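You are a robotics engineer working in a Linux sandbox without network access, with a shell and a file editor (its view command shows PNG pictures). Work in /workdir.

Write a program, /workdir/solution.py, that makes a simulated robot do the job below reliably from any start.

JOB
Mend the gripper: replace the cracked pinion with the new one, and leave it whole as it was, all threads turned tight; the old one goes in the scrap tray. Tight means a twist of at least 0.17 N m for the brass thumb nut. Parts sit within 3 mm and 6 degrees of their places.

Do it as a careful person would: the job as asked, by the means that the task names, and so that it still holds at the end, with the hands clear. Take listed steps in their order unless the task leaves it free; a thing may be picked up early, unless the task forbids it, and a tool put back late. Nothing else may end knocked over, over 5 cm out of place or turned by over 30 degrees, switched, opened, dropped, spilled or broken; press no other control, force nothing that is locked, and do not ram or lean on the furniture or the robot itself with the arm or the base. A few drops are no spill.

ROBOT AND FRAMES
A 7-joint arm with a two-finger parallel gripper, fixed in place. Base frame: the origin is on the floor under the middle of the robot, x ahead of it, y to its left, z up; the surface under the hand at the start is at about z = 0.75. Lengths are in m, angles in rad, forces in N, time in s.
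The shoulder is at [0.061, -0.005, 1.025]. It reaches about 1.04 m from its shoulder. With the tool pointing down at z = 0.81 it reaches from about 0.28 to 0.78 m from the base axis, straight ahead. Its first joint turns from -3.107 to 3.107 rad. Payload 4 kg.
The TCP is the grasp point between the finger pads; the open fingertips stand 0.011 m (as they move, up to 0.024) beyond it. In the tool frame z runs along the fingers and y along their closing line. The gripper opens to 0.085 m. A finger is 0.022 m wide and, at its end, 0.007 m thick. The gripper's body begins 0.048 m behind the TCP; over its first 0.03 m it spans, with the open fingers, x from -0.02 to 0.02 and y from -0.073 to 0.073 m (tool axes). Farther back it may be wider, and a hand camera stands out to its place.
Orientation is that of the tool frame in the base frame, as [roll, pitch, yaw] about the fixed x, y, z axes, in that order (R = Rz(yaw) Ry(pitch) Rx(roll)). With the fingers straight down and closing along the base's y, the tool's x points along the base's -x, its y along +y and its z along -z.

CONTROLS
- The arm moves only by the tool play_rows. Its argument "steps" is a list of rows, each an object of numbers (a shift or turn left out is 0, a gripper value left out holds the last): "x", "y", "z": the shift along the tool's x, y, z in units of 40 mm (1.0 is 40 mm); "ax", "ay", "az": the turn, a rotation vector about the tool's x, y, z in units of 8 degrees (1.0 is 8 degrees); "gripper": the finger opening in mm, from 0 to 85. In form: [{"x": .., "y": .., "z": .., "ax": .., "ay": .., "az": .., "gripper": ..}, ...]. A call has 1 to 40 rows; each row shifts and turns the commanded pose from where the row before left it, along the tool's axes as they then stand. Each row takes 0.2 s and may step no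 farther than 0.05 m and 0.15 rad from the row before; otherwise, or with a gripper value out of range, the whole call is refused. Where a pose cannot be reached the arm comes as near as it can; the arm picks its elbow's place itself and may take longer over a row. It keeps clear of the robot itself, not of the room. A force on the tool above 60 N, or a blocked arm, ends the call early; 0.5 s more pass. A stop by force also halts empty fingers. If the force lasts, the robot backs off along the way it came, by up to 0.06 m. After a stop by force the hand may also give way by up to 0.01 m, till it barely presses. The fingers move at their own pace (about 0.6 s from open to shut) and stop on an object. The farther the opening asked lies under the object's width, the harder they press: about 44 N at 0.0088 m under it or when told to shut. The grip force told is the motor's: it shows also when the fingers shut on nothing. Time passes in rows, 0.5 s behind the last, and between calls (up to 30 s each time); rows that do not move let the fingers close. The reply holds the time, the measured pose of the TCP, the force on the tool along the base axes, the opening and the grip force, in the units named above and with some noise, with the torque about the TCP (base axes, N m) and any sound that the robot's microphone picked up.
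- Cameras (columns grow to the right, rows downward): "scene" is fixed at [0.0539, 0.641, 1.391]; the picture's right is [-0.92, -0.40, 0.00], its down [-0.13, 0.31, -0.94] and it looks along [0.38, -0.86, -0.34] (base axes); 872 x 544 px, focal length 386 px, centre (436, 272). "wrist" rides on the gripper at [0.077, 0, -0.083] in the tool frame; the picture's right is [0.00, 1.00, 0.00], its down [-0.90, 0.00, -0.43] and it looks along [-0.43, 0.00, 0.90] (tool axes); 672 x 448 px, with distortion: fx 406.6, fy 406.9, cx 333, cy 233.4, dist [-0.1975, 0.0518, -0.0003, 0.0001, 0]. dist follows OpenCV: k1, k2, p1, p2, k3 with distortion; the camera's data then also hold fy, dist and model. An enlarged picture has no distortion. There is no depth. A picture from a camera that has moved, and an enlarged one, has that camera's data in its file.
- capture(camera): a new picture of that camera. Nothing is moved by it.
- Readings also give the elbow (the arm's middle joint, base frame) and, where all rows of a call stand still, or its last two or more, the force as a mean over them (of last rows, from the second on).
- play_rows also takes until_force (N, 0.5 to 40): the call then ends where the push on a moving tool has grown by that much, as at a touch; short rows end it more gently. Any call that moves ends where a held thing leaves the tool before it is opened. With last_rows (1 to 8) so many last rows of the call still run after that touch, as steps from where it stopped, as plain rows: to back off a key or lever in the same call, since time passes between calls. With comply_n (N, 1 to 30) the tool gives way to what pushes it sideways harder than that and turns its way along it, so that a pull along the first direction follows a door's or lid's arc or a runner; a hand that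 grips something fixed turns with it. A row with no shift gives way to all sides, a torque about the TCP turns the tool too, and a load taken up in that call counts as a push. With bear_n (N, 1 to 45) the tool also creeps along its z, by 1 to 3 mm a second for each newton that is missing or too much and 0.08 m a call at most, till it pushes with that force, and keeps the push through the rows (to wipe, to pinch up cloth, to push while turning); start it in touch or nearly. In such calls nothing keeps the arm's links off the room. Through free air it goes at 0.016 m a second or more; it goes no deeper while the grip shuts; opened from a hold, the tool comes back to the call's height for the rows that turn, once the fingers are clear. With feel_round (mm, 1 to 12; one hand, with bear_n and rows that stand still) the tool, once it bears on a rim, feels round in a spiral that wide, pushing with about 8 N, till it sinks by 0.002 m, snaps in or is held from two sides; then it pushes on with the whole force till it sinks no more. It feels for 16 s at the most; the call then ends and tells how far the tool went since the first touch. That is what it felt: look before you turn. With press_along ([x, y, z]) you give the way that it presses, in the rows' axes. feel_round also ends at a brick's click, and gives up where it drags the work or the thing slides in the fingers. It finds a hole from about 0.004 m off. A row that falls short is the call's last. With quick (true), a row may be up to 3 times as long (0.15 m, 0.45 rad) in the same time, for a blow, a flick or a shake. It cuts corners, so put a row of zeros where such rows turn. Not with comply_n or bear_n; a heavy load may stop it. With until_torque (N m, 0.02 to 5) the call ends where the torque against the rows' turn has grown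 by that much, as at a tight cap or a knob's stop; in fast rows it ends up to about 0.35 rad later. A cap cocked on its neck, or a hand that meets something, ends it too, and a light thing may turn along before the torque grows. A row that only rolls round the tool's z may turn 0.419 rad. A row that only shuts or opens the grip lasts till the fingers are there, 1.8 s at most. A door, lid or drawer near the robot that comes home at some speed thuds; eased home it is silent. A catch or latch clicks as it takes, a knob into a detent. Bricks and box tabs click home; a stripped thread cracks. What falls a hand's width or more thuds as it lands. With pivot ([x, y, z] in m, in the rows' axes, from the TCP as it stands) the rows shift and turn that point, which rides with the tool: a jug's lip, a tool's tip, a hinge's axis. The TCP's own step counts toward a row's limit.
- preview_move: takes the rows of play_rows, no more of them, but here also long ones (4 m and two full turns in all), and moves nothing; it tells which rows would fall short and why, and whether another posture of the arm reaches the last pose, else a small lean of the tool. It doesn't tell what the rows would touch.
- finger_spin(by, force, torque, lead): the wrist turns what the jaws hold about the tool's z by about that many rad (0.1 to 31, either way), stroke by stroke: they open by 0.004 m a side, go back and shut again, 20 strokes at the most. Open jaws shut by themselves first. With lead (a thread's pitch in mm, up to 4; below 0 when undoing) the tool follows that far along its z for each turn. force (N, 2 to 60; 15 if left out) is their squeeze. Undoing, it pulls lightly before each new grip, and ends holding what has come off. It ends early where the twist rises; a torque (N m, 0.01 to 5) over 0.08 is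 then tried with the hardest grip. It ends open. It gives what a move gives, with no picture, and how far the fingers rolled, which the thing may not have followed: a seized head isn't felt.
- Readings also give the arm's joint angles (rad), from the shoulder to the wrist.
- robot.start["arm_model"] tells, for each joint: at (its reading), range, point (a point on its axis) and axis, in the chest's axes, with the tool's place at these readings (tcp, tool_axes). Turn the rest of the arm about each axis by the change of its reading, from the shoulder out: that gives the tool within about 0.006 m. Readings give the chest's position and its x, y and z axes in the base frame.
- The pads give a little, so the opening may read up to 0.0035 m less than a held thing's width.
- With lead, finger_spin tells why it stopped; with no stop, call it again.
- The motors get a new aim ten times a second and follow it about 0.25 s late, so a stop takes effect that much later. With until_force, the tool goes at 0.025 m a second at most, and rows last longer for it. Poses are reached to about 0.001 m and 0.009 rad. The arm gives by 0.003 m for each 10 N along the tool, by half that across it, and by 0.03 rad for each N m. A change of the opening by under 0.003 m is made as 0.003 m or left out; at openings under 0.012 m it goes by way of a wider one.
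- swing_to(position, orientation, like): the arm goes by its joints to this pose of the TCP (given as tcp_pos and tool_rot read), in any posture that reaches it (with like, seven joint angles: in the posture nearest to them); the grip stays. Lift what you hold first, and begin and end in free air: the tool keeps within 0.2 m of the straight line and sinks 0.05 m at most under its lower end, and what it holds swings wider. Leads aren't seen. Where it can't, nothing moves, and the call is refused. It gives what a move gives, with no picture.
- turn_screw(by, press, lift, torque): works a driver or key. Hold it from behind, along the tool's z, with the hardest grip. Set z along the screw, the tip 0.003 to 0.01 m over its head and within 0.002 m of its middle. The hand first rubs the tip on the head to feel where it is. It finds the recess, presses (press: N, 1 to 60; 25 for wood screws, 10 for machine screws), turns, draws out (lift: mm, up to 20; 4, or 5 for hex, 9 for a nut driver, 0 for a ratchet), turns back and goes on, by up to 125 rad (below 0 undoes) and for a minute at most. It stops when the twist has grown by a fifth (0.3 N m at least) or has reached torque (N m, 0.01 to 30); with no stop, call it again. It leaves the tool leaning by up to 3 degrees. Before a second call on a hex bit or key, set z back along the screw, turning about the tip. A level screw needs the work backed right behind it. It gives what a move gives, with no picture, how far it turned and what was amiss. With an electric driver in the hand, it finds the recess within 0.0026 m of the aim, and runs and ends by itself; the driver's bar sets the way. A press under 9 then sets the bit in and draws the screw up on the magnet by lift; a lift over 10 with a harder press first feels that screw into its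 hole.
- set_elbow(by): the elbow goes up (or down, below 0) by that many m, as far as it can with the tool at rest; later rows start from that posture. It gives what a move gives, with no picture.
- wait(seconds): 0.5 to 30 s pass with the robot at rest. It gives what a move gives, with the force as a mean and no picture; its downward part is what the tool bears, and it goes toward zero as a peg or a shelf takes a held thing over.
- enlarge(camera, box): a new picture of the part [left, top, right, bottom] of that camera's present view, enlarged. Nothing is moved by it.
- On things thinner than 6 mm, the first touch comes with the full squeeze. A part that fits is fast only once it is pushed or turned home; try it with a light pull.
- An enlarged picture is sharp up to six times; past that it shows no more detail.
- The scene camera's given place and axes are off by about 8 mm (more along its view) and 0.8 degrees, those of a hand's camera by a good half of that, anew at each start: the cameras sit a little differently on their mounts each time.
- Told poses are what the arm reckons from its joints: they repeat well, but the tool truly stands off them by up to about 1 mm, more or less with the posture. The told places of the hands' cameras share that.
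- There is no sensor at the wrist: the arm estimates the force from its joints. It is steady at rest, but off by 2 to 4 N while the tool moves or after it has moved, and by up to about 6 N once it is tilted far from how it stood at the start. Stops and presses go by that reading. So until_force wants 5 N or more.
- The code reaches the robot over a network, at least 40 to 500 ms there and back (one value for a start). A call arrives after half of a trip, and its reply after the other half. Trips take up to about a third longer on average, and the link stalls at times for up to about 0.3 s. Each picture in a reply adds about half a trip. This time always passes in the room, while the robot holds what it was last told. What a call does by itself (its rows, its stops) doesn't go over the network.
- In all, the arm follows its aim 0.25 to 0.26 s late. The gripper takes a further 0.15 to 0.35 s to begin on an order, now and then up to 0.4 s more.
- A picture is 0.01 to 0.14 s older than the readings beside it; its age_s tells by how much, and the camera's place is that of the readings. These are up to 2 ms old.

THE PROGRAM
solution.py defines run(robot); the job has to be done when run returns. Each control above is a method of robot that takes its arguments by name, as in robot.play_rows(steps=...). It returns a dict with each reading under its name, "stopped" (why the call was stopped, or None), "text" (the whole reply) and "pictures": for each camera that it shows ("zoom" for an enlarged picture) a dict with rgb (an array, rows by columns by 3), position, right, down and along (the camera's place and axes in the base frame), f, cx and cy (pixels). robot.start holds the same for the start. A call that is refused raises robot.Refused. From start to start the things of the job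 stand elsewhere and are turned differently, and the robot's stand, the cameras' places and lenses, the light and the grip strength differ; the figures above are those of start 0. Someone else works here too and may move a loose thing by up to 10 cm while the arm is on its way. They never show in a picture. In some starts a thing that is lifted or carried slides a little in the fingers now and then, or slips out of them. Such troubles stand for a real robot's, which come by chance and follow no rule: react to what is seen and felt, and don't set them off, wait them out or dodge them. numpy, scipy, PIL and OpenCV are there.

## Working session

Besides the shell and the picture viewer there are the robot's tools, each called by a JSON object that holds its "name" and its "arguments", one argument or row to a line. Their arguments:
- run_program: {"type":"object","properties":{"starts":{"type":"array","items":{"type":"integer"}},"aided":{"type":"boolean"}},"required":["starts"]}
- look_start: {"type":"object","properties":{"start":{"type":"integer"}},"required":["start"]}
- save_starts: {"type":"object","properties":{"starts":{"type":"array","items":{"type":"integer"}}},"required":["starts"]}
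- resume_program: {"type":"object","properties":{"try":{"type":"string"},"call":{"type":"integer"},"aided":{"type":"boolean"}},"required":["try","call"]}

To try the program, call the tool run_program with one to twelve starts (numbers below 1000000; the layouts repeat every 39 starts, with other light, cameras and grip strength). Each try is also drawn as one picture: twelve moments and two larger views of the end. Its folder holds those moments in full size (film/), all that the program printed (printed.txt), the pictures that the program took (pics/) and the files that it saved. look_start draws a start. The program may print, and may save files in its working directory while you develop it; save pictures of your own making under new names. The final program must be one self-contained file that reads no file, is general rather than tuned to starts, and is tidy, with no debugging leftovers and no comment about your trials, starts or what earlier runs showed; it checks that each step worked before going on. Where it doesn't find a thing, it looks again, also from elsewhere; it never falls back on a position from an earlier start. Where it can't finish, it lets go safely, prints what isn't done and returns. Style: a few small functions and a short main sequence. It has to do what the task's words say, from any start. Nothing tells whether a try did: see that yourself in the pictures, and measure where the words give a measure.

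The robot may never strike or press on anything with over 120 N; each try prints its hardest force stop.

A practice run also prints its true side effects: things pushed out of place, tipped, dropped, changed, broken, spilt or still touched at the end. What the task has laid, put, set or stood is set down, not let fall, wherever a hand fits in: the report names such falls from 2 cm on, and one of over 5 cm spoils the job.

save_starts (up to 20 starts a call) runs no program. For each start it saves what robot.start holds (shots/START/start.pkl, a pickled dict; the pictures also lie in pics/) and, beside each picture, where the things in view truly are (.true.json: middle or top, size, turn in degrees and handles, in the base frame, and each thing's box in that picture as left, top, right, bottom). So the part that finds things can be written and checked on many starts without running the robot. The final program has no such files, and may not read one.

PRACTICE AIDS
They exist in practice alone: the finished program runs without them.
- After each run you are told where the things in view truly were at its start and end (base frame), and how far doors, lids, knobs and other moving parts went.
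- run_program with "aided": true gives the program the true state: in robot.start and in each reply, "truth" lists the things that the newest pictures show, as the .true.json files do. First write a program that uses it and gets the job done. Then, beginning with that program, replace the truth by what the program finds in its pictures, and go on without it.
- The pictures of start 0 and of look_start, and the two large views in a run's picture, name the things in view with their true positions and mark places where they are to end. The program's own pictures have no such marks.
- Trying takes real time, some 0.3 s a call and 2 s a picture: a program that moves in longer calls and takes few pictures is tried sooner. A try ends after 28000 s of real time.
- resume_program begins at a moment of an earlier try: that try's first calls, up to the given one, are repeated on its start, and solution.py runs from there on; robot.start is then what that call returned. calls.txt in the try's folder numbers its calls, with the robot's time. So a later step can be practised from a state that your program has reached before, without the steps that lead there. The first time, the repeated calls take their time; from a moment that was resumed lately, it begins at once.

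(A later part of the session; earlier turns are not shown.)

View /tmp/a.png

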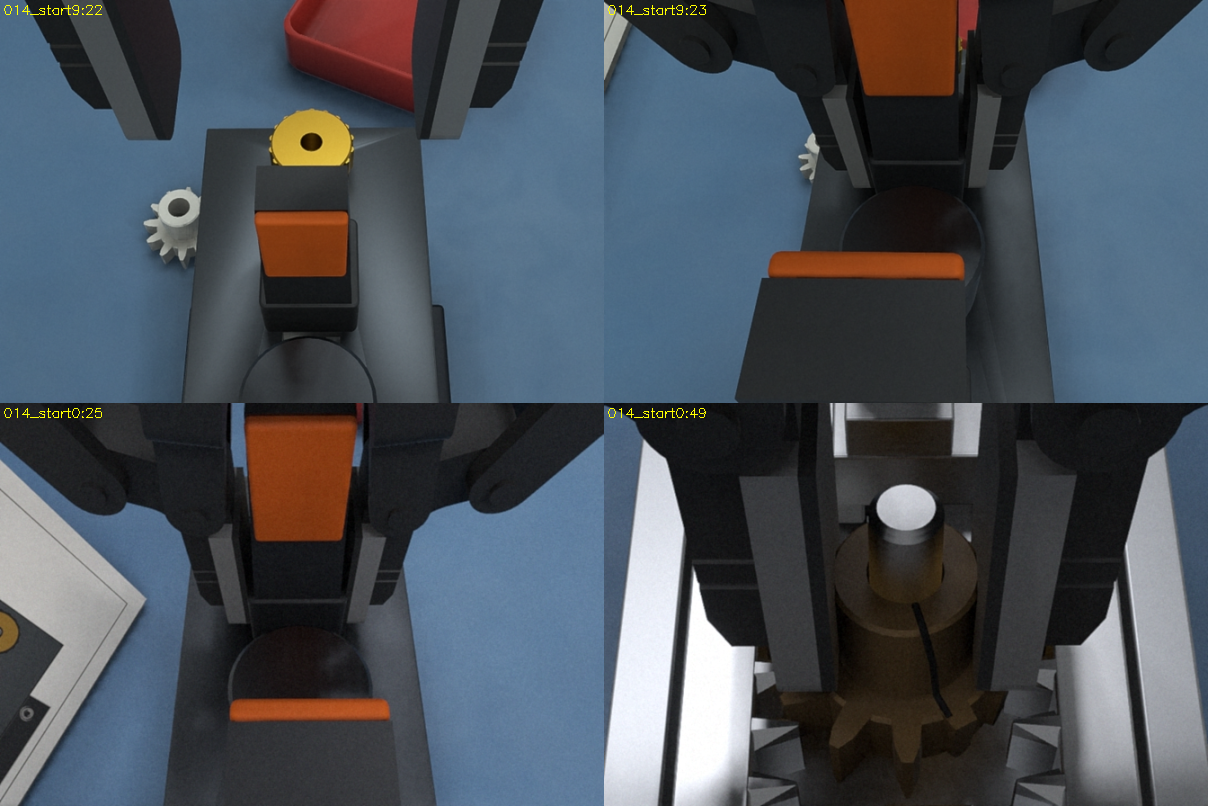

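```bash
cd /workdir && for s in 0 15 32; do echo ---- $s; grep -n "fing -31\|truth brass\|== take_off thumb" runs/014_start$s/log.txt | cut -c1-330 | head -24; done
```

```text
---- 0
7:      truth brass thumb nut [ 598. -258.  824.] -135.0 tilt 0
9:      truth brass thumb nut [ 484. -371.  824.] -135.0 tilt 0
138:== take_off thumb nut
154:111 fing -31 30 0.6 -1.0 t 243.0 [ 597.4 -258.5  853.1] e [ 0.3 -0.2  1.9] [    9.     2. -1224.] F [1.  0.8 1.7] op 36.1 0 q [-0.7  2.8] ['fingers rolled: -14.486', 'strokes: 5']
159:116 fing -31 30 0.6 -1.0 t 317.6 [ 597.5 -258.1  855.8] e [-0.1 -0.2  2.7] [-8.  7. -8.] F [0.2 0.  1. ] op 36.1 0 q [-0.6  2.8] ['fingers rolled: -12.566', 'strokes: 5']
164:121 fing -31 30 0.6 -1.0 t 392.4 [ 597.2 -258.4  856.8] e [0.6 0.1 2. ] [17. -2. -1.] F [-0.4  0.4  1.3] op 36.1 0 q [-0.6  2.8] ['fingers rolled: -12.566', 'strokes: 5']
166:123 fing -31 30 0.6 -1.0 t 412.5 [ 597.  -258.5  862.7] e [-0.2 -0.1  5.7] [ 1. -1.  1.] F [-0.8  0.1 -0.1] op 24.4 43 q [-0.6  2.8] ['fingers rolled: -3.142', 'strokes: 2', 'stopped: it has come off its thread and is still held']
179:      truth brass thumb nut [ 601. -134.  750.] -135.0 tilt 0
181:== take_off thumb nut
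198:149 fing -31 30 0.6 -1.0 t 518.4 [ 483.8 -371.2  853.3] e [-0.3  0.1  1.8] [   -0.    -2. -1404.] F [-0.6 -0.3  1.3] op 36.1 0 q [-0.6  2.9] ['fingers rolled: -14.312', 'strokes: 5']
200:151 fing -31 30 0.6 -1.0 t 589.4 [ 484.1 -370.9  856.1] e [-0.   0.5  2.7] [-1. 10. -6.] F [ 0.9 -1.3  0.9] op 36.1 0 q [-0.6  2.9] ['fingers rolled: -12.566', 'strokes: 5']
202:153 fing -31 30 0.6 -1.0 t 661.5 [ 483.7 -371.2  857.5] e [-0.4  0.2  2.1] [  2.   1. 174.] F [ 0.5 -0.3  0.5] op 36.1 0 q [-0.8  3. ] ['fingers rolled: -12.741', 'strokes: 5']
207:158 fing -31 30 0.6 -1.0 t 684.3 [ 484.4 -371.3  862. ] e [ 0.2 -0.3  4.8] [  -3.   -3. -171.] F [0.1 0.2 0.6] op 24.4 44 q [-0.7  2.8] ['fingers rolled: -2.967', 'strokes: 2', 'stopped: it has come off its thread and is still held']
220:      truth brass thumb nut [ 461. -515.  750.] -136.0 tilt 0
259:      truth brass bush [ 541. -315.  831.] -135.0 tilt 0
287:      truth brass bush [ 683. -176.  750.] -135.0 tilt 0
---- 15
7:      truth brass thumb nut [705. 290. 824.] -90.0 tilt 0
9:      truth brass thumb nut [705. 130. 824.] -90.0 tilt 0
135:== take_off thumb nut
154:111 fing -31 30 0.6 -1.0 t 236.4 [704.7 290.5 854.1] e [ 0.4 -0.1  2.5] [   10.    -4. -1576.] F [1.5 0.  0.4] op 36.0 0 q [-0.3  2.6] ['fingers rolled: -14.137', 'strokes: 5']
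158:115 fing -31 30 0.6 -1.0 t 309.8 [704.4 290.3 856. ] e [ 0.  -0.5  2.7] [7. 4. 3.] F [ 0.1  0.9 -0.4] op 36.0 0 q [-0.3  2.7] ['fingers rolled: -12.566', 'strokes: 5']
163:120 fing -31 30 0.6 -1.0 t 384.4 [704.6 290.4 858.1] e [ 0.4 -0.1  2.8] [ 13.   5. -10.] F [ 0.2 -0.1 -0.6] op 36.0 0 q [-0.3  2.6] ['fingers rolled: -12.566', 'strokes: 5']
168:125 fing -31 30 0.6 -1.0 t 464.0 [704.3 290.3 858.7] e [-0.1 -0.5  1.6] [   14.    11. -2184.] F [-0.8  0.1 -0.9] op 36.8 0 q [-0.1  0.5] ['fingers rolled: -6.72', 'strokes: 6', 'stopped: it turns too hard, or the strokes slip, at about 0.54 N m']
172:129 fing -31 30 0.6 -1.0 t 503.0 [704.4 289.6 856.8] e [ 0.  -1.2 -0.3] [ -7.  -1. 665.] F [-0.1 -0.6 -0.6] op 36.0 0 q [-0.1  1.2] ['fingers rolled: -3.124', 'strokes: 4', 'stopped: it turns too hard, or the strokes slip, at about 0.53 N m']
177:134 fing -31 30 0.6 -1.0 t 554.6 [703.8 290.3 857.9] e [ 0.  -0.6  1. ] [    5.     3. -1145.] F [ 0.  -0.8 -0.5] op 36.0 0 q [-0.  0.] ['fingers rolled: -4.712', 'strokes: 5', 'stopped: it turns too hard, or the strokes slip, at about 0.53 N m']
182:139 fing -31 30 0.6 -1.0 t 595.9 [704.6 290.3 859.2] e [ 0.2 -0.4  0.4] [ -10.    9. 1064.] F [-1.3  1.3 -0.5] op 36.0 0 q [-0.1  1.1] ['fingers rolled: -3.648', 'strokes: 4', 'stopped: it turns too hard, or the strokes slip, at about 0.53 N m']
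184:141 fing -31 30 0.6 -1.0 t 664.9 [704.7 290.6 858. ] e [ 0.3 -0.2  0.9] [ -15.   -7. 1731.] F [-0.1  0.2 -0.5] op 36.0 0 q [-0.3  2.8] ['fingers rolled: -11.17', 'strokes: 5']
189:146 fing -31 30 0.6 -1.0 t 735.5 [704.2 289.3 858. ] e [ 0.6 -1.5  1.4] [   18.     2. -1723.] F [-1.   0.7 -1.1] op 36.0 0 q [-0.1  1.1] ['fingers rolled: -7.138', 'strokes: 5', 'stopped: it turns too hard, or the strokes slip, at about 0.53 N m']
196:== take_off thumb nut
200:      truth brass thumb nut [705. 290. 830.] 1.0 tilt 0
213:164 fing -31 30 0.6 -1.0 t 792.4 [704.5 290.8 851.5] e [ 0.2 -4.2  0.3] [ -14.   -5. 2130.] F [-0.2 -0.8 -1.2] op 35.6 0 q [0.1 0.1] ['fingers rolled: -4.712', 'strokes: 4', 'stopped: it turns too hard, or the strokes slip, at about 0.52 N m']
215:166 fing -31 30 0.6 -1.0 t 825.9 [704.3 290.4 850.8] e [-0.1 -0.4 -0.6] [  0.  -3. 450.] F [ 0.  -0.5 -1.3] op 35.6 0 q [-0.   0.6] ['fingers rolled: -2.88', 'strokes: 4', 'stopped: it turns too hard, or the strokes slip, at about 0.51 N m']
220:171 fing -31 30 0.6 -1.0 t 888.5 [704.4 290.9 853.2] e [0.3 0.5 1.6] [   8.   -6. 1669.] F [-0.6  0.2 -0.3] op 36.0 0 q [-0.2  2.2] ['fingers rolled: -7.662', 'strokes: 5', 'stopped: it turns too hard, or the strokes slip, at about 0.51 N m']
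222:173 fing -31 30 0.6 -1.0 t 969.6 [706.  290.8 854.4] e [ 1.6 -0.   1.3] [ -0.  -1. 476.] F [-0.8  0.  -1.6] op 36.0 0 q [-0.3  2.7] ['fingers rolled: -13.09', 'strokes: 5']
226:177 fing -31 30 0.6 -1.0 t 991.7 [704.5 290.7 859.7] e [ 0.1 -0.1  4.5] [-0.  4. -3.] F [-0.4 -0.7 -3. ] op 24.4 43 q [-0.3  2.7] ['fingers rolled: -3.142', 'strokes: 2', 'stopped: it has come off its thread and is still held']
239:      truth brass thumb nut [625. 360. 750.] 93.0 tilt 0
241:== take_off thumb nut
260:205 fing -31 30 0.6 -1.0 t 1098.6 [704.4 130.7 853.9] e [-0.1  0.   2.5] [   10.    -1. -1571.] F [ 1.   0.  -1.4] op 36.0 0 q [-0.6  2.7] ['fingers rolled: -14.137', 'strokes: 5']
265:210 fing -31 30 0.6 -1.0 t 1172.4 [704.4 130.5 856.8] e [-0.5  0.2  2.3] [ 4.  9. -6.] F [-0.5 -0.7 -1.9] op 36.0 0 q [-0.6  2.7] ['fingers rolled: -12.566', 'strokes: 5']
267:212 fing -31 30 0.6 -1.0 t 1244.3 [705.1 130.6 857.4] e [ 0.1 -0.2  1.8] [-7. -5. -2.] F [ 0.6 -0.2 -0.7] op 36.0 0 q [-0.5  2.7] ['fingers rolled: -12.566', 'strokes: 5']
---- 32
7:      truth brass thumb nut [705. 190. 824.] -90.0 tilt 0
9:      truth brass thumb nut [705.  30. 824.] -90.0 tilt 0
141:== take_off thumb nut
160:116 fing -31 30 0.6 -1.0 t 258.4 [705.5 189.7 852.8] e [0.1 0.2 1.6] [  -10.     8. -1402.] F [-0.4 -0.9 -0.6] op 36.0 0 q [-0.6  2.8] ['fingers rolled: -14.312', 'strokes: 5']
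162:118 fing -31 30 0.6 -1.0 t 330.5 [705.4 189.9 855.9] e [-0.3  0.4  2.4] [-8. -3. -3.] F [-1.2 -0.4 -1.3] op 36.0 0 q [-0.5  2.8] ['fingers rolled: -12.566', 'strokes: 5']
165:121 fing -31 30 0.6 -1.0 t 404.1 [705.  189.8 857.1] e [-0.7  0.3  1.6] [-11.   0.   2.] F [-1.1 -0.2  0.9] op 36.0 0 q [-0.5  2.8] ['fingers rolled: -12.566', 'strokes: 5']
170:126 fing -31 30 0.6 -1.0 t 467.0 [705.  189.7 858.8] e [0.1 0.6 1. ] [  -2.   -6. -590.] F [-0.2 -0.3  0. ] op 36.0 0 q [-0.4  2.3] ['fingers rolled: -5.411', 'strokes: 6', 'stopped: it turns too hard, or the strokes slip, at about 0.50 N m']
174:130 fing -31 30 0.6 -1.0 t 532.1 [705.9 189.5 857.9] e [0.2 0.  0.7] [  6.   1. 487.] F [-0.7  0.5 -1. ] op 36.0 0 q [-0.5  2.8] ['fingers rolled: -9.948', 'strokes: 4']
176:132 fing -31 30 0.6 -1.0 t 614.8 [705.4 189.4 858.7] e [-0.3 -0.1  1.5] [  -0.   -7. -262.] F [-0.2  0.1 -0.1] op 36.8 0 q [-0.5  2.5] ['fingers rolled: -9.18', 'strokes: 6']
181:137 fing -31 30 0.6 -1.0 t 681.2 [705.6 189.5 857.8] e [-0.1  0.   0.6] [  2.   2. 325.] F [-0.6 -0.4 -0.9] op 36.0 0 q [-0.5  2.8] ['fingers rolled: -9.774', 'strokes: 4']
185:== take_off thumb nut
189:      truth brass thumb nut [705. 190. 830.] 8.0 tilt 0
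201:151 fing -31 30 0.6 -1.0 t 761.6 [705.7 190.  853.4] e [-0.2 -3.3  1.9] [  10.   -5. 2721.] F [-0.2 -0.2 -1. ] op 36.0 0 q [-0.2  0.8] ['fingers rolled: -8.447', 'strokes: 5', 'stopped: it turns too hard, or the strokes slip, at about 0.46 N m']
206:156 fing -31 30 0.6 -1.0 t 799.3 [704.9 188.7 853.3] e [-0.8 -1.4  0.3] [ -4.  -2. -76.] F [ 0.5  0.4 -0.7] op 35.6 0 q [-0.1  0.7] ['fingers rolled: -2.356', 'strokes: 4', 'stopped: it turns too hard, or the strokes slip, at about 0.49 N m']
208:158 fing -31 30 0.6 -1.0 t 840.9 [705.9 189.1 859. ] e [ 0.4 -0.3  5.2] [  -1.   -8. 2084.] F [ 0.1  0.5 -2.4] op 23.6 45 q [-0.5  2.7] ['fingers rolled: -5.236', 'strokes: 5', 'stopped: it has come off its thread and is still held']
221:      truth brass thumb nut [625. 259. 750.] 132.0 tilt 0
223:== take_off thumb nut
238:182 fing -31 30 0.6 -1.0 t 946.4 [705.3  29.5 853.1] e [0.1 0.2 1.6] [    9.    -7. -1583.] F [-0.3 -0.1 -0.8] op 36.0 0 q [-0.6  2.8] ['fingers rolled: -14.137', 'strokes: 5']
242:186 fing -31 30 0.6 -1.0 t 1020.0 [705.1  29.5 857.4] e [-0.2 -0.   3.6] [-1.  3. -1.] F [ 0.5  0.  -0.1] op 36.0 0 q [-0.6  2.8] ['fingers rolled: -12.566', 'strokes: 5']
244:188 fing -31 30 0.6 -1.0 t 1091.6 [705.3  29.8 858.8] e [-0.   0.3  3. ] [-9.  2. -2.] F [-0.1 -0.3  0. ] op 36.0 0 q [-0.6  2.8] ['fingers rolled: -12.566', 'strokes: 5']
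249:193 fing -31 30 0.6 -1.0 t 1174.5 [705.1  29.4 859.1] e [-0.8 -0.7  1.6] [  2.   1. -30.] F [ 0.2 -0.7  0. ] op 36.0 0 q [-0.6  2.8] ['fingers rolled: -12.566', 'strokes: 5']
251:195 fing -31 30 0.6 -1.0 t 1219.4 [705.4  29.9 858.1] e [0.1 0.4 0.5] [   -8.   -11. -2173.] F [-0.5 -0.9 -0.6] op 36.8 0 q [-0.1  0.8] ['fingers rolled: -3.403', 'strokes: 4', 'stopped: it turns too hard, or the strokes slip, at about 0.50 N m']
253:197 fing -31 30 0.6 -1.0 t 1277.7 [705.2  29.6 858.8] e [-0.1  0.1  1.2] [   0.   -1. 2075.] F [-0.5 -1.5 -0.1] op 36.0 0 q [-0.6  2.7] ['fingers rolled: -7.679', 'strokes: 5', 'stopped: it turns too hard, or the strokes slip, at about 0.51 N m']
255:199 fing -31 30 0.6 -1.0 t 1326.3 [704.9  29.7 858.6] e [-0.4  0.2  1. ] [  -3.   -7. -996.] F [0.9 0.2 0.1] op 36.0 0 q [-0.4  1.8] ['fingers rolled: -4.608', 'strokes: 4', 'stopped: it turns too hard, or the strokes slip, at about 0.47 N m']
```

```bash
cd /workdir && sed -n 1,140p runs/014_start32/log.txt | cut -c1-170
```

```text
1 swin t 8.5 [ 507.5   44.5 1169.6] e [ 49.3   5.2 115.7] [  671.    36. -2968.] F [-0.1  0.4 -3. ] op 85.2 0 q [-0.3  0. ] 
2 play 8 t 10.7 [ 535.6  202.3 1101.8] e [ 0.9 -0.5 -0.2] [-6.  2. -1.] F [-0.5  0.  -1.5] op 85.2 0 q [-0.4 -0.1] 
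3 capture pic 1 
      truth new pinion [ 659. -111.  750.] -15.0 tilt 0
      truth gripper cover [705. 110. 819.] -90.0 tilt 0
      truth gripper finger [705.  73. 826.] -90.0 tilt 0
      truth brass thumb nut [705. 190. 824.] -90.0 tilt 0
      truth gripper finger [705. 147. 826.] 90.0 tilt 0
      truth brass thumb nut [705.  30. 824.] -90.0 tilt 0
      truth scrap tray [717. -11. 750.] -156.0 tilt None
      truth scrap tray [717. -11. 750.] -156.0 tilt 0
4 play 9 t 13.6 [ 674.2  101.1 1041.9] e [ 0.5 -0.8 -0.1] [-2.  4. -2.] F [-0.1  1.1 -1.1] op 85.2 0 q [-0.3 -0.1] 
5 capture pic 2 
6 enlarge pic 3 [378.0, 213.0, 490.0, 287.0]
   match nut score 0.87 [707.6  25.1 824. ] 0.0 moved [-0.4 -1.7] span 15 grain 0.14 err [ 2.1 -4.1 -0.2] 0.0
7 enlarge pic 4 [176.0, 181.0, 288.0, 256.0]
   match nut score 0.80 [706.9 183.3 824. ] 0.0 moved [ 0.3 -2. ] span 15 grain 0.14 err [ 1.5 -6.  -0.1] 0.0
8 play g40 t 15.9 [ 674.2  101.2 1042.1] e [ 0.5 -0.7  0.1] [-4.  3. -1.] F [-0.2  1.2 -0.9] op 40.4 0 q [-0.3 -0.1] 
9 play 15 t 19.5 [707.4  24.4 939.7] e [ 0.3 -0.7 -0.2] [-0.  1. -1.] F [-0.4 -0.1  0.3] op 40.4 0 q [-0.5  1.4] 
10 enlarge pic 5 [252.0, 160.0, 413.0, 267.0]
   match nut score 0.88 [709.2  29.5 824. ] 0.0 moved [1.6 5.2] span 15 grain 0.13 err [ 3.3  0.5 -0.8] 0.0
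11 play 4 10 t 22.9 [704.7  26.9 883.8] e [-0.  -2.1 -0.4] [ 0. -0. -2.] F [ 0.5 -0.8  1.9] op 40.4 0 q [-0.5  1.3] 
12 enlarge pic 6 [264.0, 210.0, 422.0, 315.0]
   match nut score 0.84 [705.   28.3 824. ] 0.0 moved [-0.6  0.3] span 8 grain 0.10 err [-0.6 -1.2 -0.2] 0.0
13 play 4 t 24.6 [705.1  28.2 938.3] e [ 0.4 -0.8  0.5] [ 1. -2. -2.] F [ 0.5 -0.8 -0.8] op 40.4 0 q [-0.5  1.3] 
14 play 30 t 31.3 [705.2  27.9 941.4] e [-0.8 -0.6  1.6] [-2. -2. -3.] F [ 0.3 -0.5 -1. ] op 40.4 0 q [ 0.1 -1.6] 
15 enlarge pic 7 [278.0, 172.0, 396.0, 251.0]
      truth jaw rack [696. 102. 806.] -90.0 tilt 0
   match nut score 0.84 [705.7  29.5 824. ] 0.0 moved [-0.8  1.5] span 8 grain 0.10 err [ 0.1 -0.3  0.2] 0.0
16 play 4 10 t 34.7 [704.5  28.1 886.2] e [-1.  -0.9  1. ] [-2.  1.  1.] F [-0.1 -1.9  1.2] op 40.4 0 q [ 0.1 -1.6] 
17 enlarge pic 8 [260.0, 218.0, 414.0, 321.0]
   match nut score 0.88 [705.6  29.  824. ] 0.0 moved [-0.6  0.2] span 8 grain 0.10 err [ 0.1 -0.2 -0. ] 0.0
18 play 4 t 36.4 [704.4  28.5 939.5] e [-1.1 -0.5  1.5] [-2.  1.  1.] F [ 1.  -0.2 -1.1] op 40.4 0 q [ 0.1 -1.6] 
19 play 8 t 38.7 [705.6 187.9 941. ] e [-0.2 -1.7  1. ] [-3. -3. -7.] F [ 0.3 -1.  -0.9] op 40.4 0 q [ 0.1 -1.8] 
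20 enlarge pic 9 [280.0, 176.0, 398.0, 254.0]
   match nut score 0.88 [706.2 188.9 824. ] 0.0 moved [-0.1  0.1] span 8 grain 0.10 err [ 0.9 -1.1  0.2] 0.0
21 play 4 10 t 42.0 [705.4 187.6 885.8] e [-0.5 -1.2  0.6] [ 0.  0. -5.] F [ 1.  -0.1  2.2] op 40.4 0 q [ 0.1 -1.8] 
22 enlarge pic 10 [262.0, 219.0, 417.0, 322.0]
   match nut score 0.89 [706.  188.8 824. ] 0.0 moved [-0.3 -0.1] span 8 grain 0.10 err [ 0.7 -0.8 -0. ] 0.0
23 play 4 t 43.7 [705.  186.9 939.4] e [-0.9 -1.9  1.4] [-0. -2. -6.] F [ 0.5  0.2 -1.4] op 40.4 0 q [ 0.1 -1.8] 
24 play 30 t 50.4 [704.8 187.7 942. ] e [-1.  -1.6  2. ] [-4. -4. -3.] F [ 0.  -0.4 -0.4] op 40.4 0 q [-0.3  1.2] 
25 enlarge pic 11 [283.0, 169.0, 400.0, 247.0]
      truth jaw rack [714. 119. 806.] 90.0 tilt 0
   match nut score 0.88 [706.1 189.  824. ] 0.0 moved [0.  0.1] span 8 grain 0.09 err [ 0.5 -0.3  0. ] 0.0
26 play 4 10 t 53.7 [705.1 187.5 886.6] e [-0.4 -2.1  1.6] [-4. -4. -6.] F [-0.1 -0.5  0.8] op 40.4 0 q [-0.4  1.1] 
27 enlarge pic 12 [264.0, 210.0, 419.0, 314.0]
   match nut score 0.89 [706.  188.9 824. ] 0.0 moved [-0.  0.] span 8 grain 0.10 err [ 0.7 -0.7 -0.1] 0.0
== calibrated True mount [-1.07, 1.14, -4.1, 2.14, -11.11, 5.68] centre [706.02, 108.87, 750.0] yaw 89.96 bias [-0.4  0.4 -0.1]
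28 play g85 t 55.4 [704.8 187.9 887.2] e [-0.7 -1.7  2.2] [-4. -4. -4.] F [-0.1 -0.4  0.6] op 85.2 0 q [-0.4  1.1] 
29 play 4 t 57.0 [705.2 188.4 939.8] e [-0.3 -1.2  1.9] [-2. -4. -4.] F [-0.2 -0.7  0.1] op 85.2 0 q [-0.4  1.2] 
30 play 15 t 60.6 [ 711.5  102.4 1043.9] e [-0.8 -1.5  2. ] [ 1.  1. -4.] F [-0.4  0.6 -1.4] op 85.2 0 q [-0.2 -0.1] 
31 capture pic 13 
32 play 11 t 63.7 [ 710.7 -135.  1043.4] e [-1.8 -1.4  1.8] [ 5.  1. -3.] F [-0.3  1.3 -0.8] op 85.2 0 q [-0.1 -0. ] 
33 capture pic 14 
34 play 11 t 66.8 [ 471.5 -130.5 1044.2] e [-1.7 -0.9  2.6] [ 0. -4. -0.] F [ 1.1  0.6 -1.1] op 85.2 0 q [-0.  0.] 
35 capture pic 15 
36 play 11 t 70.0 [ 471.8  101.3 1044.9] e [-0.9 -0.1  2.4] [-8.  0. -4.] F [ 0.5 -0.4 -2. ] op 85.2 0 q [-0.3 -0. ] 
37 capture pic 16 
38 play 11 t 73.1 [ 479.1  337.8 1042.9] e [-0.1 -0.5  0.9] [-2.  1. -3.] F [-0.7 -0.1 -2.3] op 85.2 0 q [-0.5 -0.2] 
39 capture pic 17 
40 play 11 t 76.3 [ 715.6  342.8 1043.1] e [-0.5 -0.9  1.3] [-4.  7. -0.] F [-1.5  0.6 -1.9] op 85.2 0 q [-0.4 -0.1] 
41 capture pic 18 
42 play g85 t 77.5 [ 715.4  342.3 1043.1] e [-0.7 -1.4  1.3] [-3.  3. -1.] F [-0.9  0.7 -1.9] op 85.2 0 q [-0.4 -0.1] 
43 play 11 t 80.3 [ 670.9  103.4 1045.1] e [-1.2 -1.   2.4] [ 0. -5. -0.] F [-0.5  0.7 -1.6] op 85.2 0 q [-0.3 -0.2] 
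44 capture pic 19 
   match tray score 0.48 [718.4 -11.3 750. ] 22.7 moved [  12.3 -120.2] span 200 grain 1.05 err [ 0.3  1.2 -0.1] -1.3
45 enlarge pic 20 [347.0, 164.0, 575.0, 315.0]
   match tray score 0.47 [718.9 -13.  750. ] 24.0 moved [ 0.5 -1.6] span 5 grain 0.39 err [ 0.6 -0.8  0. ] 0.0
46 play g85 t 83.5 [ 671.2  103.1 1045.2] e [-0.9 -1.3  2.5] [-3. -3.  0.] F [-0.1  0.5 -1.9] op 85.2 0 q [-0.3 -0.2] 
47 play 2 t 84.5 [ 671.4  103.2 1044.2] e [ 0.  -1.2  2.2] [-2. -5.  0.] F [-0.4  0.7 -1.5] op 85.2 0 q [-0.3 -0.2] 
48 capture pic 21 
   match new pin score 0.14 [611.  235.5 750. ] -5.4 moved [-95.  126.6] span 200 grain 1.07 err [-48.7 347.4   0.2] 9.6
49 play 3 t 86.7 [ 711.8  103.7 1044.5] e [-0.1 -0.8  2.3] [-1. -0.  2.] F [ 0.4  0.4 -0.5] op 85.2 0 q [-0.3 -0.2] 
50 capture pic 22 
   match new pin score 0.14 [650.9 236.5 750. ] 16.1 moved [-95.1 127.6] span 200 grain 1.07 err [ -8.4 348.2   0.8] 1.1
51 play 11 t 90.2 [ 711.5 -134.9 1045.4] e [-0.9 -1.3  2.6] [ 3. -1.  3.] F [-1.3  1.5 -1.2] op 85.2 0 q [-0.2 -0.1] 
52 capture pic 23 
   match new pin score 0.47 [ 660.4 -111.9  750. ] 16.1 moved [-85.4  29.3] span 200 grain 1.03 err [1.2 0.1 0.2] 1.1
53 enlarge pic 24 [270.0, 287.0, 382.0, 362.0]
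   match new pin score 0.49 [ 660.1 -112.4  750. ] 15.1 moved [-0.3 -0.5] span 5 grain 0.18 err [ 0.8 -0.7 -0.3] 0.1
== take_off finger
54 play 13 t 95.0 [ 511.3   58.8 1043.5] e [-1.2 -1.1  1.8] [-8. -2. -1.] F [ 1.3  0.8 -1.2] op 85.2 0 q [-0.4 -0.1] 
55 capture pic 25 
== pick finger
56 play 15 t 99.2 [704.6  70.2 940. ] e [-0.8 -1.6  1.7] [-9.  2. -5.] F [-1.2  0.4  1. ] op 85.2 0 q [-0.5  1.3] 
57 play g41 t 100.8 [704.5  69.9 940.2] e [-0.9 -1.9  1.9] [-9. -1. -5.] F [-1.3  0.4  0.5] op 40.8 0 q [-0.5  1.3] 
58 enlarge pic 26 [188.0, 138.0, 496.0, 344.0]
   match finger score 0.73 [706.   71.2 826. ] 90.0 moved [0.  0.3] span 5 grain 0.25 err [ 0.2 -1.1 -0.1] -0.0
59 play 2 t 102.8 [704.8  70.3 932.1] e [-0.4 -1.6  1.8] [-9. -1. -5.] F [-0.8 -1.4  1.9] op 40.8 0 q [-0.5  1.3] 
60 play 2 t 103.9 [705.2  72.2 930.7] e [0.  0.3 0.4] [1. 2. 3.] F [ 0.  -1.7  1.1] op 40.8 0 q [-0.5  1.3] 
61 play 17 10 t 108.0 [704.8  71.7 853.3] e [-0.4 -0.2  0. ] [1. 2. 3.] F [-0.4  0.   0.5] op 40.8 0 q [-0.5  1.2] 
62 play 2 t 109.0 [704.8  72.1 853.2] e [-0.4  0.2 -0.1] [1. 2. 3.] F [-0.5  0.   0.5] op 40.8 0 q [-0.5  1.2] 
63 play 2 t 110.1 [704.8  72.1 853.3] e [-0.4  0.2  0. ] [ 1.  2. -0.] F [-0.4  0.   0.5] op 40.8 0 q [-0.5  1.2] 
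64 play 2 t 111.2 [705.5  71.7 853.9] e [ 0.3 -0.2  0.6] [ 1.  2. -0.] F [-0.7 -1.  -0.2] op 40.8 0 q [-0.5  1.2] 
65 play 2 t 112.2 [705.4  71.6 852.8] e [ 0.2 -0.3 -0.5] [ 1.  2. -0.] F [-0.6 -0.9 -0.1] op 40.8 0 q [-0.5  1.2] 
66 play g0 t 113.7 [705.2  71.6 852.5] e [-0.2  0.  -0.3] [-4. -7. -1.] F [-0.5 -1.  -0.1] op 26.0 45 q [-0.5  1.2] 
67 enlarge pic 27 [95.0, 118.0, 590.0, 448.0]
   match finger score 0.39 [706.5  71.1 826. ] 90.4 moved [ 0.5 -0.1] span 3 grain 0.29 err [ 0.8 -1.1 -0.2] 0.4
68 play 7 t 116.2 [705.4  72.2 875.6] e [0.  0.6 0.8] [-2. -6. -1.] F [-0.5 -0.2 -1.8] op 26.0 45 q [-0.5  1.2] ['heard: pop']
== park
69 play 4 t 117.6 [705.   71.8 937.9] e [-0.4  0.2  0.1] [-2. -4. -1.] F [-0.2 -0.4 -1.3] op 26.0 45 q [-0.5  1.3] 
70 play 6 t 119.5 [584.1  69.3 938. ] e [-0.8 -0.   0.2] [-0. -7. -0.] F [0.1 0.1 0.7] op 26.0 45 q [-0.6  1.1] 
71 play 7 t 121.6 [585.2  69.8 806.4] e [ 0.3  0.5 -0.1] [-0. -6. -0.] F [-0.9  0.2 -0.2] op 26.0 44 q [-0.5  1.1] 
72 play 6 8 t 123.4 [584.5  70.  784. ] e [-0.4  0.7 -0.5] [ 2. -4. -0.] F [ 0.9  0.3 -0.1] op 26.0 45 q [-0.5  1. ] 
73 play 8 7 t 125.9 [585.6  69.9 776.9] e [0.7 0.6 4.4] [-0. -4. -0.] F [-0.4 -0.2  1. ] op 26.0 44 q [-0.5  1. ] ["stopped in row 8: the force on the tool changed by as 
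74 play 2 40 t 126.9 [585.6  69.9 776.9] e [0. 0. 0.] [-0. -4.  0.] F [-0.2 -0.3  0.9] op 26.0 45 q [-0.5  1. ] 
75 play g41 t 128.4 [585.6  69.9 777. ] e [0.  0.  0.1] [-0. -4.  0.] F [-0.1 -0.1  0.8] op 41.2 0 q [-0.5  1. ] 
76 play 10 t 131.1 [584.5  69.4 862.7] e [-1.1 -0.5  0.7] [ 2. -6. -0.] F [-0.4  0.4 -1.2] op 41.2 0 q [-0.5  1.1] 
77 enlarge pic 28 [187.0, 143.0, 496.0, 349.0]
      truth gripper finger [586.  72. 750.] -90.0 tilt 0
   match finger score 0.74 [586.6  69.4 750. ] 450.0 moved [0.6 0.5] span 5 grain 0.25 err [-0.6 -2.3 -0.3] -0.0
== take_off finger
78 play 5 t 133.9 [584.2  69.5 937.9] e [-1.4 -0.4  0.2] [ 2. -6. -2.] F [-0.7 -0.6 -1.1] op 41.2 0 q [-0.6  1.1] 
79 play 14 t 137.4 [ 513.2  137.1 1041.6] e [-1.  -0.8 -0.1] [-0. -4. -3.] F [-0.3  0.5 -2.9] op 41.2 0 q [-0.4 -0.1] 
80 capture pic 29 
== pick finger
81 play 19 t 142.3 [705.8 146.9 938.5] e [ 0.1 -0.4  0.3] [-3.  1.  0.] F [-1.5 -1.   1.4] op 41.2 0 q [ 0.  -1.8] 
82 play g41 t 143.2 [705.3 147.1 938.9] e [-0.4 -0.2  0.7] [-5. -2.  2.] F [-1.1 -1.   1.2] op 41.2 0 q [ 0.  -1.8] 
83 enlarge pic 30 [185.0, 144.0, 493.0, 350.0]
   match finger score 0.74 [706.1 146.5 826. ] 270.0 moved [ 0.  -0.4] span 5 grain 0.25 err [0.4 0.1 0.2] -0.0
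84 play 2 t 145.2 [705.2 147.  930.5] e [-0.2 -0.1 -0.1] [-5. -2.  2.] F [-1.  -1.2  1.9] op 41.2 0 q [ 0.  -1.8] 
85 play 17 10 t 149.3 [704.9 146.8 854. ] e [-0.5 -0.3  0.4] [-5. -2.  2.] F [-0.7  0.   0.6] op 41.2 0 q [ 0.  -1.8] 
86 play 2 t 150.4 [705.1 146.8 854.7] e [-0.3 -0.3  1.1] [-5. -2.  2.] F [-0.8  0.   0.6] op 41.2 0 q [ 0.  -1.8] 
87 play 2 t 151.5 [705.7 146.9 853.5] e [ 0.3 -0.2 -0.1] [ 7. -0. -0.] F [-1.1 -0.6  0. ] op 41.2 0 q [ 0.  -1.8] 
88 play g0 t 152.8 [705.7 146.9 853.7] e [ 0.3 -0.2  0.1] [ 9. -0. -0.] F [-1.1 -0.7  0. ] op 26.0 44 q [ 0.  -1.8] 
89 enlarge pic 31 [98.0, 121.0, 589.0, 448.0]
   match finger score 0.41 [705.8 146.5 826. ] 270.0 moved [-0.3  0. ] span 3 grain 0.29 err [0.3 0.2 0. ] -0.0
90 play 7 t 155.2 [705.5 147.3 876. ] e [0.1 0.2 0.4] [ 7. -0. -0.] F [ 0.  -0.2 -3.5] op 26.0 44 q [ 0.  -1.8] ['heard: pop']
== park
91 play 4 t 156.7 [705.2 146.8 937.9] e [-0.2 -0.3 -0.1] [ 7.  2. -0.] F [-0.5  0.2 -0.8] op 26.0 44 q [ 0.1 -1.8] 
92 play 6 t 158.7 [585.4 158.9 937.7] e [-0.6 -0.6 -0.3] [ 7.  2. -0.] F [ 0.8  0.4 -1.2] op 26.0 45 q [ 0.  -1.8] 
93 play 7 t 160.8 [586.1 159.2 806.9] e [ 0.1 -0.3 -0.8] [ 7.  2. -0.] F [-1.7 -0.6  0.5] op 26.0 45 q [ 0.  -1.8] 
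94 play 6 8 t 162.7 [586.4 160.  785.3] e [ 0.4  0.5 -0.4] [ 7. -0. -1.] F [-1.5 -0.4  1.3] op 26.0 45 q [ 0.  -1.8] 
95 play 8 7 t 165.2 [586.1 160.2 778.1] e [0.1 0.7 4.4] [8. 1. 1.] F [-1.4 -0.3  1.4] op 26.0 45 q [ 0.  -1.8] ["stopped in row 8: the force on the tool changed by as muc
96 play 2 40 t 166.3 [586.4 160.1 778.2] e [ 0.3 -0.1  0.1] [-3. -2. -2.] F [-1.1 -0.1  1.1] op 26.0 44 q [ 0.  -1.9] 
97 play g41 t 167.6 [586.4 160.1 778.2] e [ 0.3 -0.1  0.1] [-3. -2. -2.] F [-1.2  0.2  0.6] op 41.2 0 q [ 0.  -1.9] 
98 play 10 t 170.3 [586.1 160.3 863.5] e [-0.3  0.2  0.3] [-3. -2. -2.] F [-0.2 -1.  -1.9] op 41.2 0 q [ 0.  -1.8] 
99 enlarge pic 32 [187.0, 142.0, 496.0, 347.0]
      truth gripper finger [586. 160. 750.] 90.0 tilt 0
   match finger score 0.75 [587.3 159.6 750. ] 270.0 moved [1.3 0.7] span 5 grain 0.25 err [0.8 0.2 0.1] -0.0
```

```bash
cd /workdir && sed -n 150,160p runs/014_start32/log.txt | cut -c1-170; cat > solution.py <<'E'
import numpy as np
np.set_printoptions(precision=2, suppress=True, linewidth=220)
L=open('log.txt','w',buffering=1)
def run(robot):
    def play(tag, rows, **k):
        try: r=robot.play_rows(steps=rows, **k)
        except robot.Refused as e:
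            print(tag,'refused',e,file=L); return None
        known = ('time', 'tcp_pos', 'tool_rot', 'contact_force', 'torque', 'opening', 'grasp_force', 'joint angles', 'elbow', 'joints allow', 'chest', 'mean force')
        extra = [l[:200] for l in r['text'].split('\n') if not l.startswith(known)]
        print(tag, r['time'], np.array(r['tcp_pos'])*1000, np.array(r['tool_rot']).round(3).tolist(), 'F', np.array(r['contact_force']), 'T', np.array(r['torque']), 'op', r['opening'], r['grasp_force'], 'q7', r['joint angles'][6], extra, file=L)
        return r
    def truth():
        r=robot.capture(camera='wrist')
        for t in r['truth']:
            if 'nut' in t['name']: print('   ', t.get('centre',t.get('top')), t['foot_top_z'], t['yaw'], t['tilt'], file=L)
    q=robot.start['joint angles'][6]
    print('q7',q,file=L)
    play('test',[{'az':1.5,'z':-0.001},{'az':-1.5,'z':0.001}])
    play('test',[{'az':1.5}]); play('test',[{'az':-1.5}])
    truth()
    for k in range(16):
        play('shut',[{'gripper':0}])
        r=play('turn',[{'az':-2.8125}]*8, **({'until_torque':0.3} if k>1 else {}))
        if k in (0,1,5) or k>10: truth()
        if k>10:
            z=r['tcp_pos'][2]
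            r2=play('pull',[{'z':-0.05}]*5, until_force=10)
            truth()
            if not r2['stopped']: break
            play('relax',[{'z':(r2['tcp_pos'][2]-z)/0.04}])
        back=(q-r['joint angles'][6])
        play('back',[{'gripper':34},{'z':-0.5/40}]+[{'az':float(np.degrees(abs(back))/64)*0.999}]*8)
E
```

```text
   match nut score 0.89 [705.8 188.9 824. ] 0.0 moved [-0.3  0. ] span 5 grain 0.10 err [ 0.4 -0.5 -0.2] 0.0
107 play 2 t 185.8 [704.  189.5 873.5] e [-1.4  0.   0.1] [-3.  1. -3.] F [-0.5 -1.   1. ] op 41.2 0 q [ 0.  -1.9] 
108 play 2 t 186.9 [705.8 188.8 873.2] e [ 0.4 -0.7 -0.2] [-3.  1. -3.] F [-1.6 -0.6  0.4] op 41.2 0 q [ 0.  -1.9] 
109 play 2 t 187.9 [705.7 190.1 874.1] e [0.3 0.6 0.7] [ 3. -6. -3.] F [-1.5 -1.1 -0.1] op 41.2 0 q [-0.  -1.9] 
110 play 2 t 189.0 [705.2 189.  872.8] e [-0.2 -0.5 -0.6] [-3.  0.  5.] F [-1.3 -0.6  0.6] op 41.2 0 q [ 0.  -1.9] 
111 play 6 10 t 190.8 [704.7 189.8 851.6] e [-0.7  0.3  0.4] [2. 7. 0.] F [-0.8 -0.8  1.7] op 41.2 0 q [-0.  -1.8] 
112 play 2 t 191.9 [704.6 189.8 852.3] e [-0.8  0.3  1.1] [2. 5. 0.] F [-0.8 -0.8  1.8] op 41.2 0 q [-0.  -1.8] 
113 play 2 t 192.9 [706.  188.9 849.8] e [ 0.6 -0.6 -1.4] [-3. -1.  1.] F [ 0.1 -0.7  0.7] op 41.2 0 q [ 0.  -1.9] 
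114 play 2 t 194.0 [705.2 189.9 851.9] e [-0.2  0.4  0.7] [-2. -2. -0.] F [ 0.2 -0.8 -0.1] op 41.2 0 q [ 0.  -1.9] 
115 play 2 t 195.3 [705.4 189.2 851.2] e [-0.  -0.3  0. ] [ 5. -1.  1.] F [ 0.3 -0.3  0. ] op 41.2 0 q [-0.  -1.8] 
116 fing -31 30 0.6 -1.0 t 258.4 [705.5 189.7 852.8] e [0.1 0.2 1.6] [  -10.     8. -1402.] F [-0.4 -0.9 -0.6] op 36.0 0 q [-0.6  2.8] ['fingers rolled: -14.312', 'stroke
```

{"name": "resume_program", "arguments": {
  "try": "runs/014_start32",
  "call": 115,
  "aided": true
}}

```text
start 32: the program ran to its end; ended at 324 s after 52 calls; force stops 0; side effects: gripper nut0 is still touched; picture: runs/015_start32/film.png
truly, at the start (base frame, m): new pinion middle [0.659, -0.111, 0.761], turned -15.0 degrees; gripper cover middle [0.705, 0.11, 0.834], turned -90.0 degrees; gripper finger middle [0.705, 0.073, 0.861], turned -90.0 degrees; brass thumb nut middle [0.705, 0.19, 0.832], turned -90.0 degrees; gripper finger middle [0.705, 0.147, 0.861], turned 90.0 degrees; brass thumb nut middle [0.705, 0.03, 0.832], turned -90.0 degrees; scrap tray top [0.717, -0.011, 0.754], turned -156.0 degrees; scrap tray middle [0.717, -0.011, 0.763], turned -156.0 degrees
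truly, at the end (base frame, m): jaw rack middle [0.696, 0.102, 0.823], turned -90.0 degrees; jaw rack middle [0.714, 0.119, 0.823], turned 90.0 degrees; new pinion middle [0.659, -0.111, 0.761], turned -15.0 degrees; gripper cover middle [0.705, 0.11, 0.834], turned -90.0 degrees; gripper finger middle [0.586, 0.072, 0.785], turned -90.0 degrees; brass thumb nut middle [0.705, 0.191, 0.848], turned 92.0 degrees; gripper finger middle [0.586, 0.16, 0.785], turned 90.0 degrees; brass thumb nut middle [0.705, 0.03, 0.832], turned -90.0 degrees; scrap tray top [0.717, -0.011, 0.754], turned -156.0 degrees; scrap tray middle [0.717, -0.011, 0.763], turned -156.0 degrees; leaflet middle [0.959, 0.157, 0.883], turned -101.0 degrees
```

```bash
cd /workdir; cut -c1-260 runs/015_start32/log.txt
```

```text
q7 -1.845
test 196.3 [705.7 189.6 851.2] [-3.141, 0.005, -1.567] F [ 0.1 -0.2 -0.3] T [-0.09  0.02 -0.05] op 0.0412 0.1 q7 -1.847 []
test 197.2 [705.6 189.3 851.7] [-3.142, 0.005, -1.777] F [ 0.7 -0.5 -0.8] T [ 0.03 -0.07 -0.02] op 0.0412 0.1 q7 -2.039 []
test 198.0 [705.5 189.8 850.8] [3.141, 0.005, -1.562] F [ 0.9 -0.7 -0.2] T [0.1  0.09 0.05] op 0.0412 0.0 q7 -1.84 []
    [0.705, 0.19, 0.832] [0.824, 0.839] -90.0 0
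    [0.705, 0.03, 0.832] [0.824, 0.839] -90.0 0
shut 199.6 [705.3 189.5 850.8] [3.14, 0.005, -1.564] F [ 0.5 -0.5  0.3] T [0.06 0.16 0.03] op 0.0244 45.0 q7 -1.841 []
turn 203.2 [705.2 189.6 851.2] [-3.142, 0.0, 1.58] F [ 0.7  0.2 -0.3] T [ 0.03  0.08 -0.02] op 0.0244 44.8 q7 0.988 []
    [0.705, 0.19, 0.832] [0.825, 0.84] 90.0 0
    [0.705, 0.03, 0.832] [0.824, 0.839] -90.0 0
back 208.0 [705.6 189.5 852. ] [-3.136, 0.007, -1.253] F [ 0.2 -0.1 -0.6] T [-0.05 -0.03  0.07] op 0.034 0.2 q7 -1.234 []
shut 209.3 [705.2 189.6 853. ] [-3.136, 0.007, -1.253] F [-1.5 -0.7 -0.8] T [ 0.06 -0.07 -0.13] op 0.024 45.0 q7 -1.234 []
turn 212.6 [705.3 189.5 853.1] [3.14, 0.0, 1.894] F [-3.6 -3.3  2. ] T [ 0.29  0.04 -0.08] op 0.0236 45.2 q7 1.332 []
    [0.705, 0.19, 0.833] [0.825, 0.84] -89.0 0
    [0.705, 0.03, 0.832] [0.824, 0.839] -90.0 0
back 217.6 [705.1 189.8 852.7] [-3.14, 0.007, -1.286] F [ 0.1 -0.8 -0.3] T [ 0.08 -0.11 -0.09] op 0.0336 0.1 q7 -1.257 []
shut 219.8 [705.5 189.4 852.8] [3.138, 0.007, -1.286] F [-1.6 -1.5  1.7] T [-0.13  0.08  0.01] op 0.0236 44.2 q7 -1.262 []
turn 223.1 [705.3 189.6 853. ] [3.14, -0.003, 1.862] F [-6.1 -2.6  2.3] T [-0.04  0.02 -0.05] op 0.0236 44.9 q7 1.309 []
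back 228.1 [705.7 189.6 852.9] [-3.139, 0.011, -1.3] F [ 0.  -1.3  0. ] T [ 0.13  0.05 -0.13] op 0.0336 0.0 q7 -1.281 []
shut 229.4 [705.4 189.6 852.8] [3.138, 0.011, -1.298] F [-0.1 -1.3  0.1] T [ 0.14  0.04 -0.04] op 0.0236 45.0 q7 -1.285 []
turn 232.7 [705.3 189.4 853. ] [3.141, -0.001, 1.85] F [-4.4 -0.8 -0.3] T [-0.11  0.14 -0.03] op 0.0236 45.0 q7 1.271 []
back 237.7 [705.7 189.8 853.7] [-3.142, 0.004, -1.274] F [ 0.8 -1.2 -0.9] T [0.2  0.1  0.02] op 0.0336 0.1 q7 -1.281 []
shut 239.0 [705.2 189.9 853.5] [3.14, 0.004, -1.272] F [-1.5 -2.  -0.8] T [0.21 0.04 0.05] op 0.0236 44.8 q7 -1.279 []
turn 242.3 [705.6 189.2 853.4] [3.141, -0.002, 1.878] F [-5.4 -1.6 -0.5] T [ 0.03 -0.16 -0.01] op 0.0236 44.9 q7 1.297 []
back 247.2 [705.5 190.2 853.6] [-3.14, 0.01, -1.267] F [ 0.  -0.2  0.8] T [ 0.1  -0.19 -0.01] op 0.0336 0.0 q7 -1.271 []
shut 248.7 [705.  190.  853.7] [3.141, 0.011, -1.264] F [-2.2  0.5  1.1] T [ 0.09 -0.13  0.05] op 0.0236 44.4 q7 -1.267 []
turn 252.2 [705.5 188.9 853.8] [-3.142, -0.001, 1.88] F [-4.7 -2.   0.7] T [ 0.11 -0.06 -0.02] op 0.0236 45.2 q7 1.299 []
    [0.705, 0.19, 0.835] [0.827, 0.842] -87.0 0
    [0.705, 0.03, 0.832] [0.824, 0.839] -90.0 0
back 256.6 [705.7 189.1 854.4] [-3.141, 0.007, -1.264] F [ 0.1  0.  -0.3] T [ 0.01 -0.1   0.05] op 0.0336 0.0 q7 -1.267 []
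shut 258.1 [705.2 189.5 854.1] [-3.141, 0.007, -1.264] F [-0.7  0.3  0.3] T [-0.06  0.13 -0.04] op 0.0236 44.8 q7 -1.267 []
turn 261.6 [705.3 189.  854.3] [3.141, -0.002, 1.883] F [-3.4 -2.1 -1.8] T [ 0.08 -0.05  0.02] op 0.0236 44.7 q7 1.333 []
back 266.6 [705.8 189.6 854.5] [-3.138, 0.007, -1.3] F [ 0.2 -1.   0.3] T [ 0.15 -0.06 -0.03] op 0.0336 0.0 q7 -1.285 []
shut 267.9 [705.3 189.2 854.4] [-3.141, 0.007, -1.3] F [-2.3 -1.4  0.7] T [ 0.18 -0.04 -0.06] op 0.0236 44.6 q7 -1.285 []
turn 271.2 [705.2 189.4 854.6] [3.142, -0.004, 1.85] F [-6.1 -1.9 -1.5] T [ 0.01  0.03 -0.17] op 0.0236 44.9 q7 1.274 []
back 276.3 [706.  189.7 855.2] [-3.137, 0.002, -1.274] F [-0.7 -0.7  0.1] T [ 0.18 -0.19 -0.06] op 0.0336 0.0 q7 -1.276 []
shut 277.6 [705.3 189.4 854.8] [-3.14, 0.002, -1.274] F [-2.6 -1.3  0.6] T [ 0.18  0.03 -0.05] op 0.0236 44.7 q7 -1.276 []
turn 281.0 [705.3 189.4 855. ] [3.141, 0.0, 1.88] F [-4.5 -0.9 -0.9] T [-0.16  0.17 -0.03] op 0.0236 44.8 q7 1.326 []
back 286.1 [705.9 189.7 855.3] [-3.138, 0.003, -1.299] F [-0.5 -0.5  0.2] T [ 0.13 -0.12  0.03] op 0.0336 0.1 q7 -1.286 []
shut 287.4 [705.5 189.5 855.6] [-3.14, 0.005, -1.297] F [-1.7 -1.1  1. ] T [ 0.14  0.   -0.05] op 0.0236 44.8 q7 -1.286 []
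turn 290.7 [705.5 189.7 855.8] [-3.14, -0.003, 1.85] F [-5.6 -2.3  0.9] T [ 0.02 -0.08  0.05] op 0.0236 44.9 q7 1.292 []
back 295.6 [705.9 189.5 857.1] [3.142, 0.007, -1.295] F [ 1.6  0.1 -0.7] T [-0.03  0.15 -0.03] op 0.0336 0.0 q7 -1.306 []
shut 296.8 [705.5 189.3 855.8] [3.14, 0.007, -1.293] F [0.1 0.2 0. ] T [-0.06  0.3  -0.02] op 0.0236 45.0 q7 -1.304 []
turn 300.2 [705.4 189.4 856. ] [-3.14, -0.002, 1.858] F [-6.9 -1.5  0.1] T [-0.16 -0.13  0.06] op 0.0236 44.6 q7 1.29 []
back 305.2 [705.8 189.8 857.1] [-3.14, 0.003, -1.283] F [-0.2  0.  -0.2] T [-0.02 -0.1  -0.07] op 0.0336 0.0 q7 -1.264 []
shut 306.5 [705.4 189.6 857. ] [-3.142, 0.003, -1.283] F [-2.2 -0.1  0.2] T [-0.03  0.06 -0.21] op 0.0236 44.7 q7 -1.262 []
turn 309.8 [705.3 189.5 857.1] [-3.14, -0.003, 1.868] F [-3.6 -0.9 -0.9] T [-0.02 -0.04  0.06] op 0.0236 44.5 q7 1.316 []
    [0.705, 0.19, 0.838] [0.83, 0.845] -87.0 0
    [0.705, 0.03, 0.832] [0.824, 0.839] -90.0 0
pull 311.8 [705.4 189.5 857.2] [-3.14, -0.003, 1.868] F [-1.9 -1.3 -1. ] T [0.06 0.07 0.01] op 0.0236 44.1 q7 1.319 ["stopped in row 5: the force on the tool changed by as much as was asked; the commanded pose now lies on the row's line, as far along as the to
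    [0.705, 0.19, 0.838] [0.83, 0.845] -87.0 0
    [0.705, 0.03, 0.832] [0.824, 0.839] -90.0 0
relax 312.9 [705.4 189.5 857.2] [-3.14, -0.003, 1.868] F [-1.9 -1.2 -1. ] T [0.05 0.07 0.  ] op 0.0236 44.7 q7 1.319 []
back 317.0 [706.  190.5 858.2] [3.141, 0.006, -1.302] F [-0.5 -0.9 -0.4] T [ 0.14 -0.14 -0.1 ] op 0.0336 0.1 q7 -1.281 []
shut 318.5 [705.3 190.2 857.8] [3.139, 0.006, -1.3] F [-2.7 -1.3  0.3] T [ 0.2   0.01 -0.08] op 0.0236 45.1 q7 -1.279 []
turn 321.9 [706.  189.1 857.8] [-3.14, -0.005, 1.853] F [-5.7 -1.7 -1. ] T [ 0.16 -0.07  0.09] op 0.0236 44.9 q7 1.295 []
    [0.705, 0.19, 0.838] [0.83, 0.846] 93.0 1
    [0.705, 0.03, 0.832] [0.824, 0.839] -90.0 0
pull 323.8 [706.3 189.5 867.3] [3.14, -0.005, 1.848] F [-0.5 -0.8 -3.1] T [ 0.16 -0.08  0.  ] op 0.0236 45.0 q7 1.297 []
    [0.705, 0.191, 0.847] [0.839, 0.855] 92.0 1
    [0.705, 0.03, 0.832] [0.824, 0.839] -90.0 0
```

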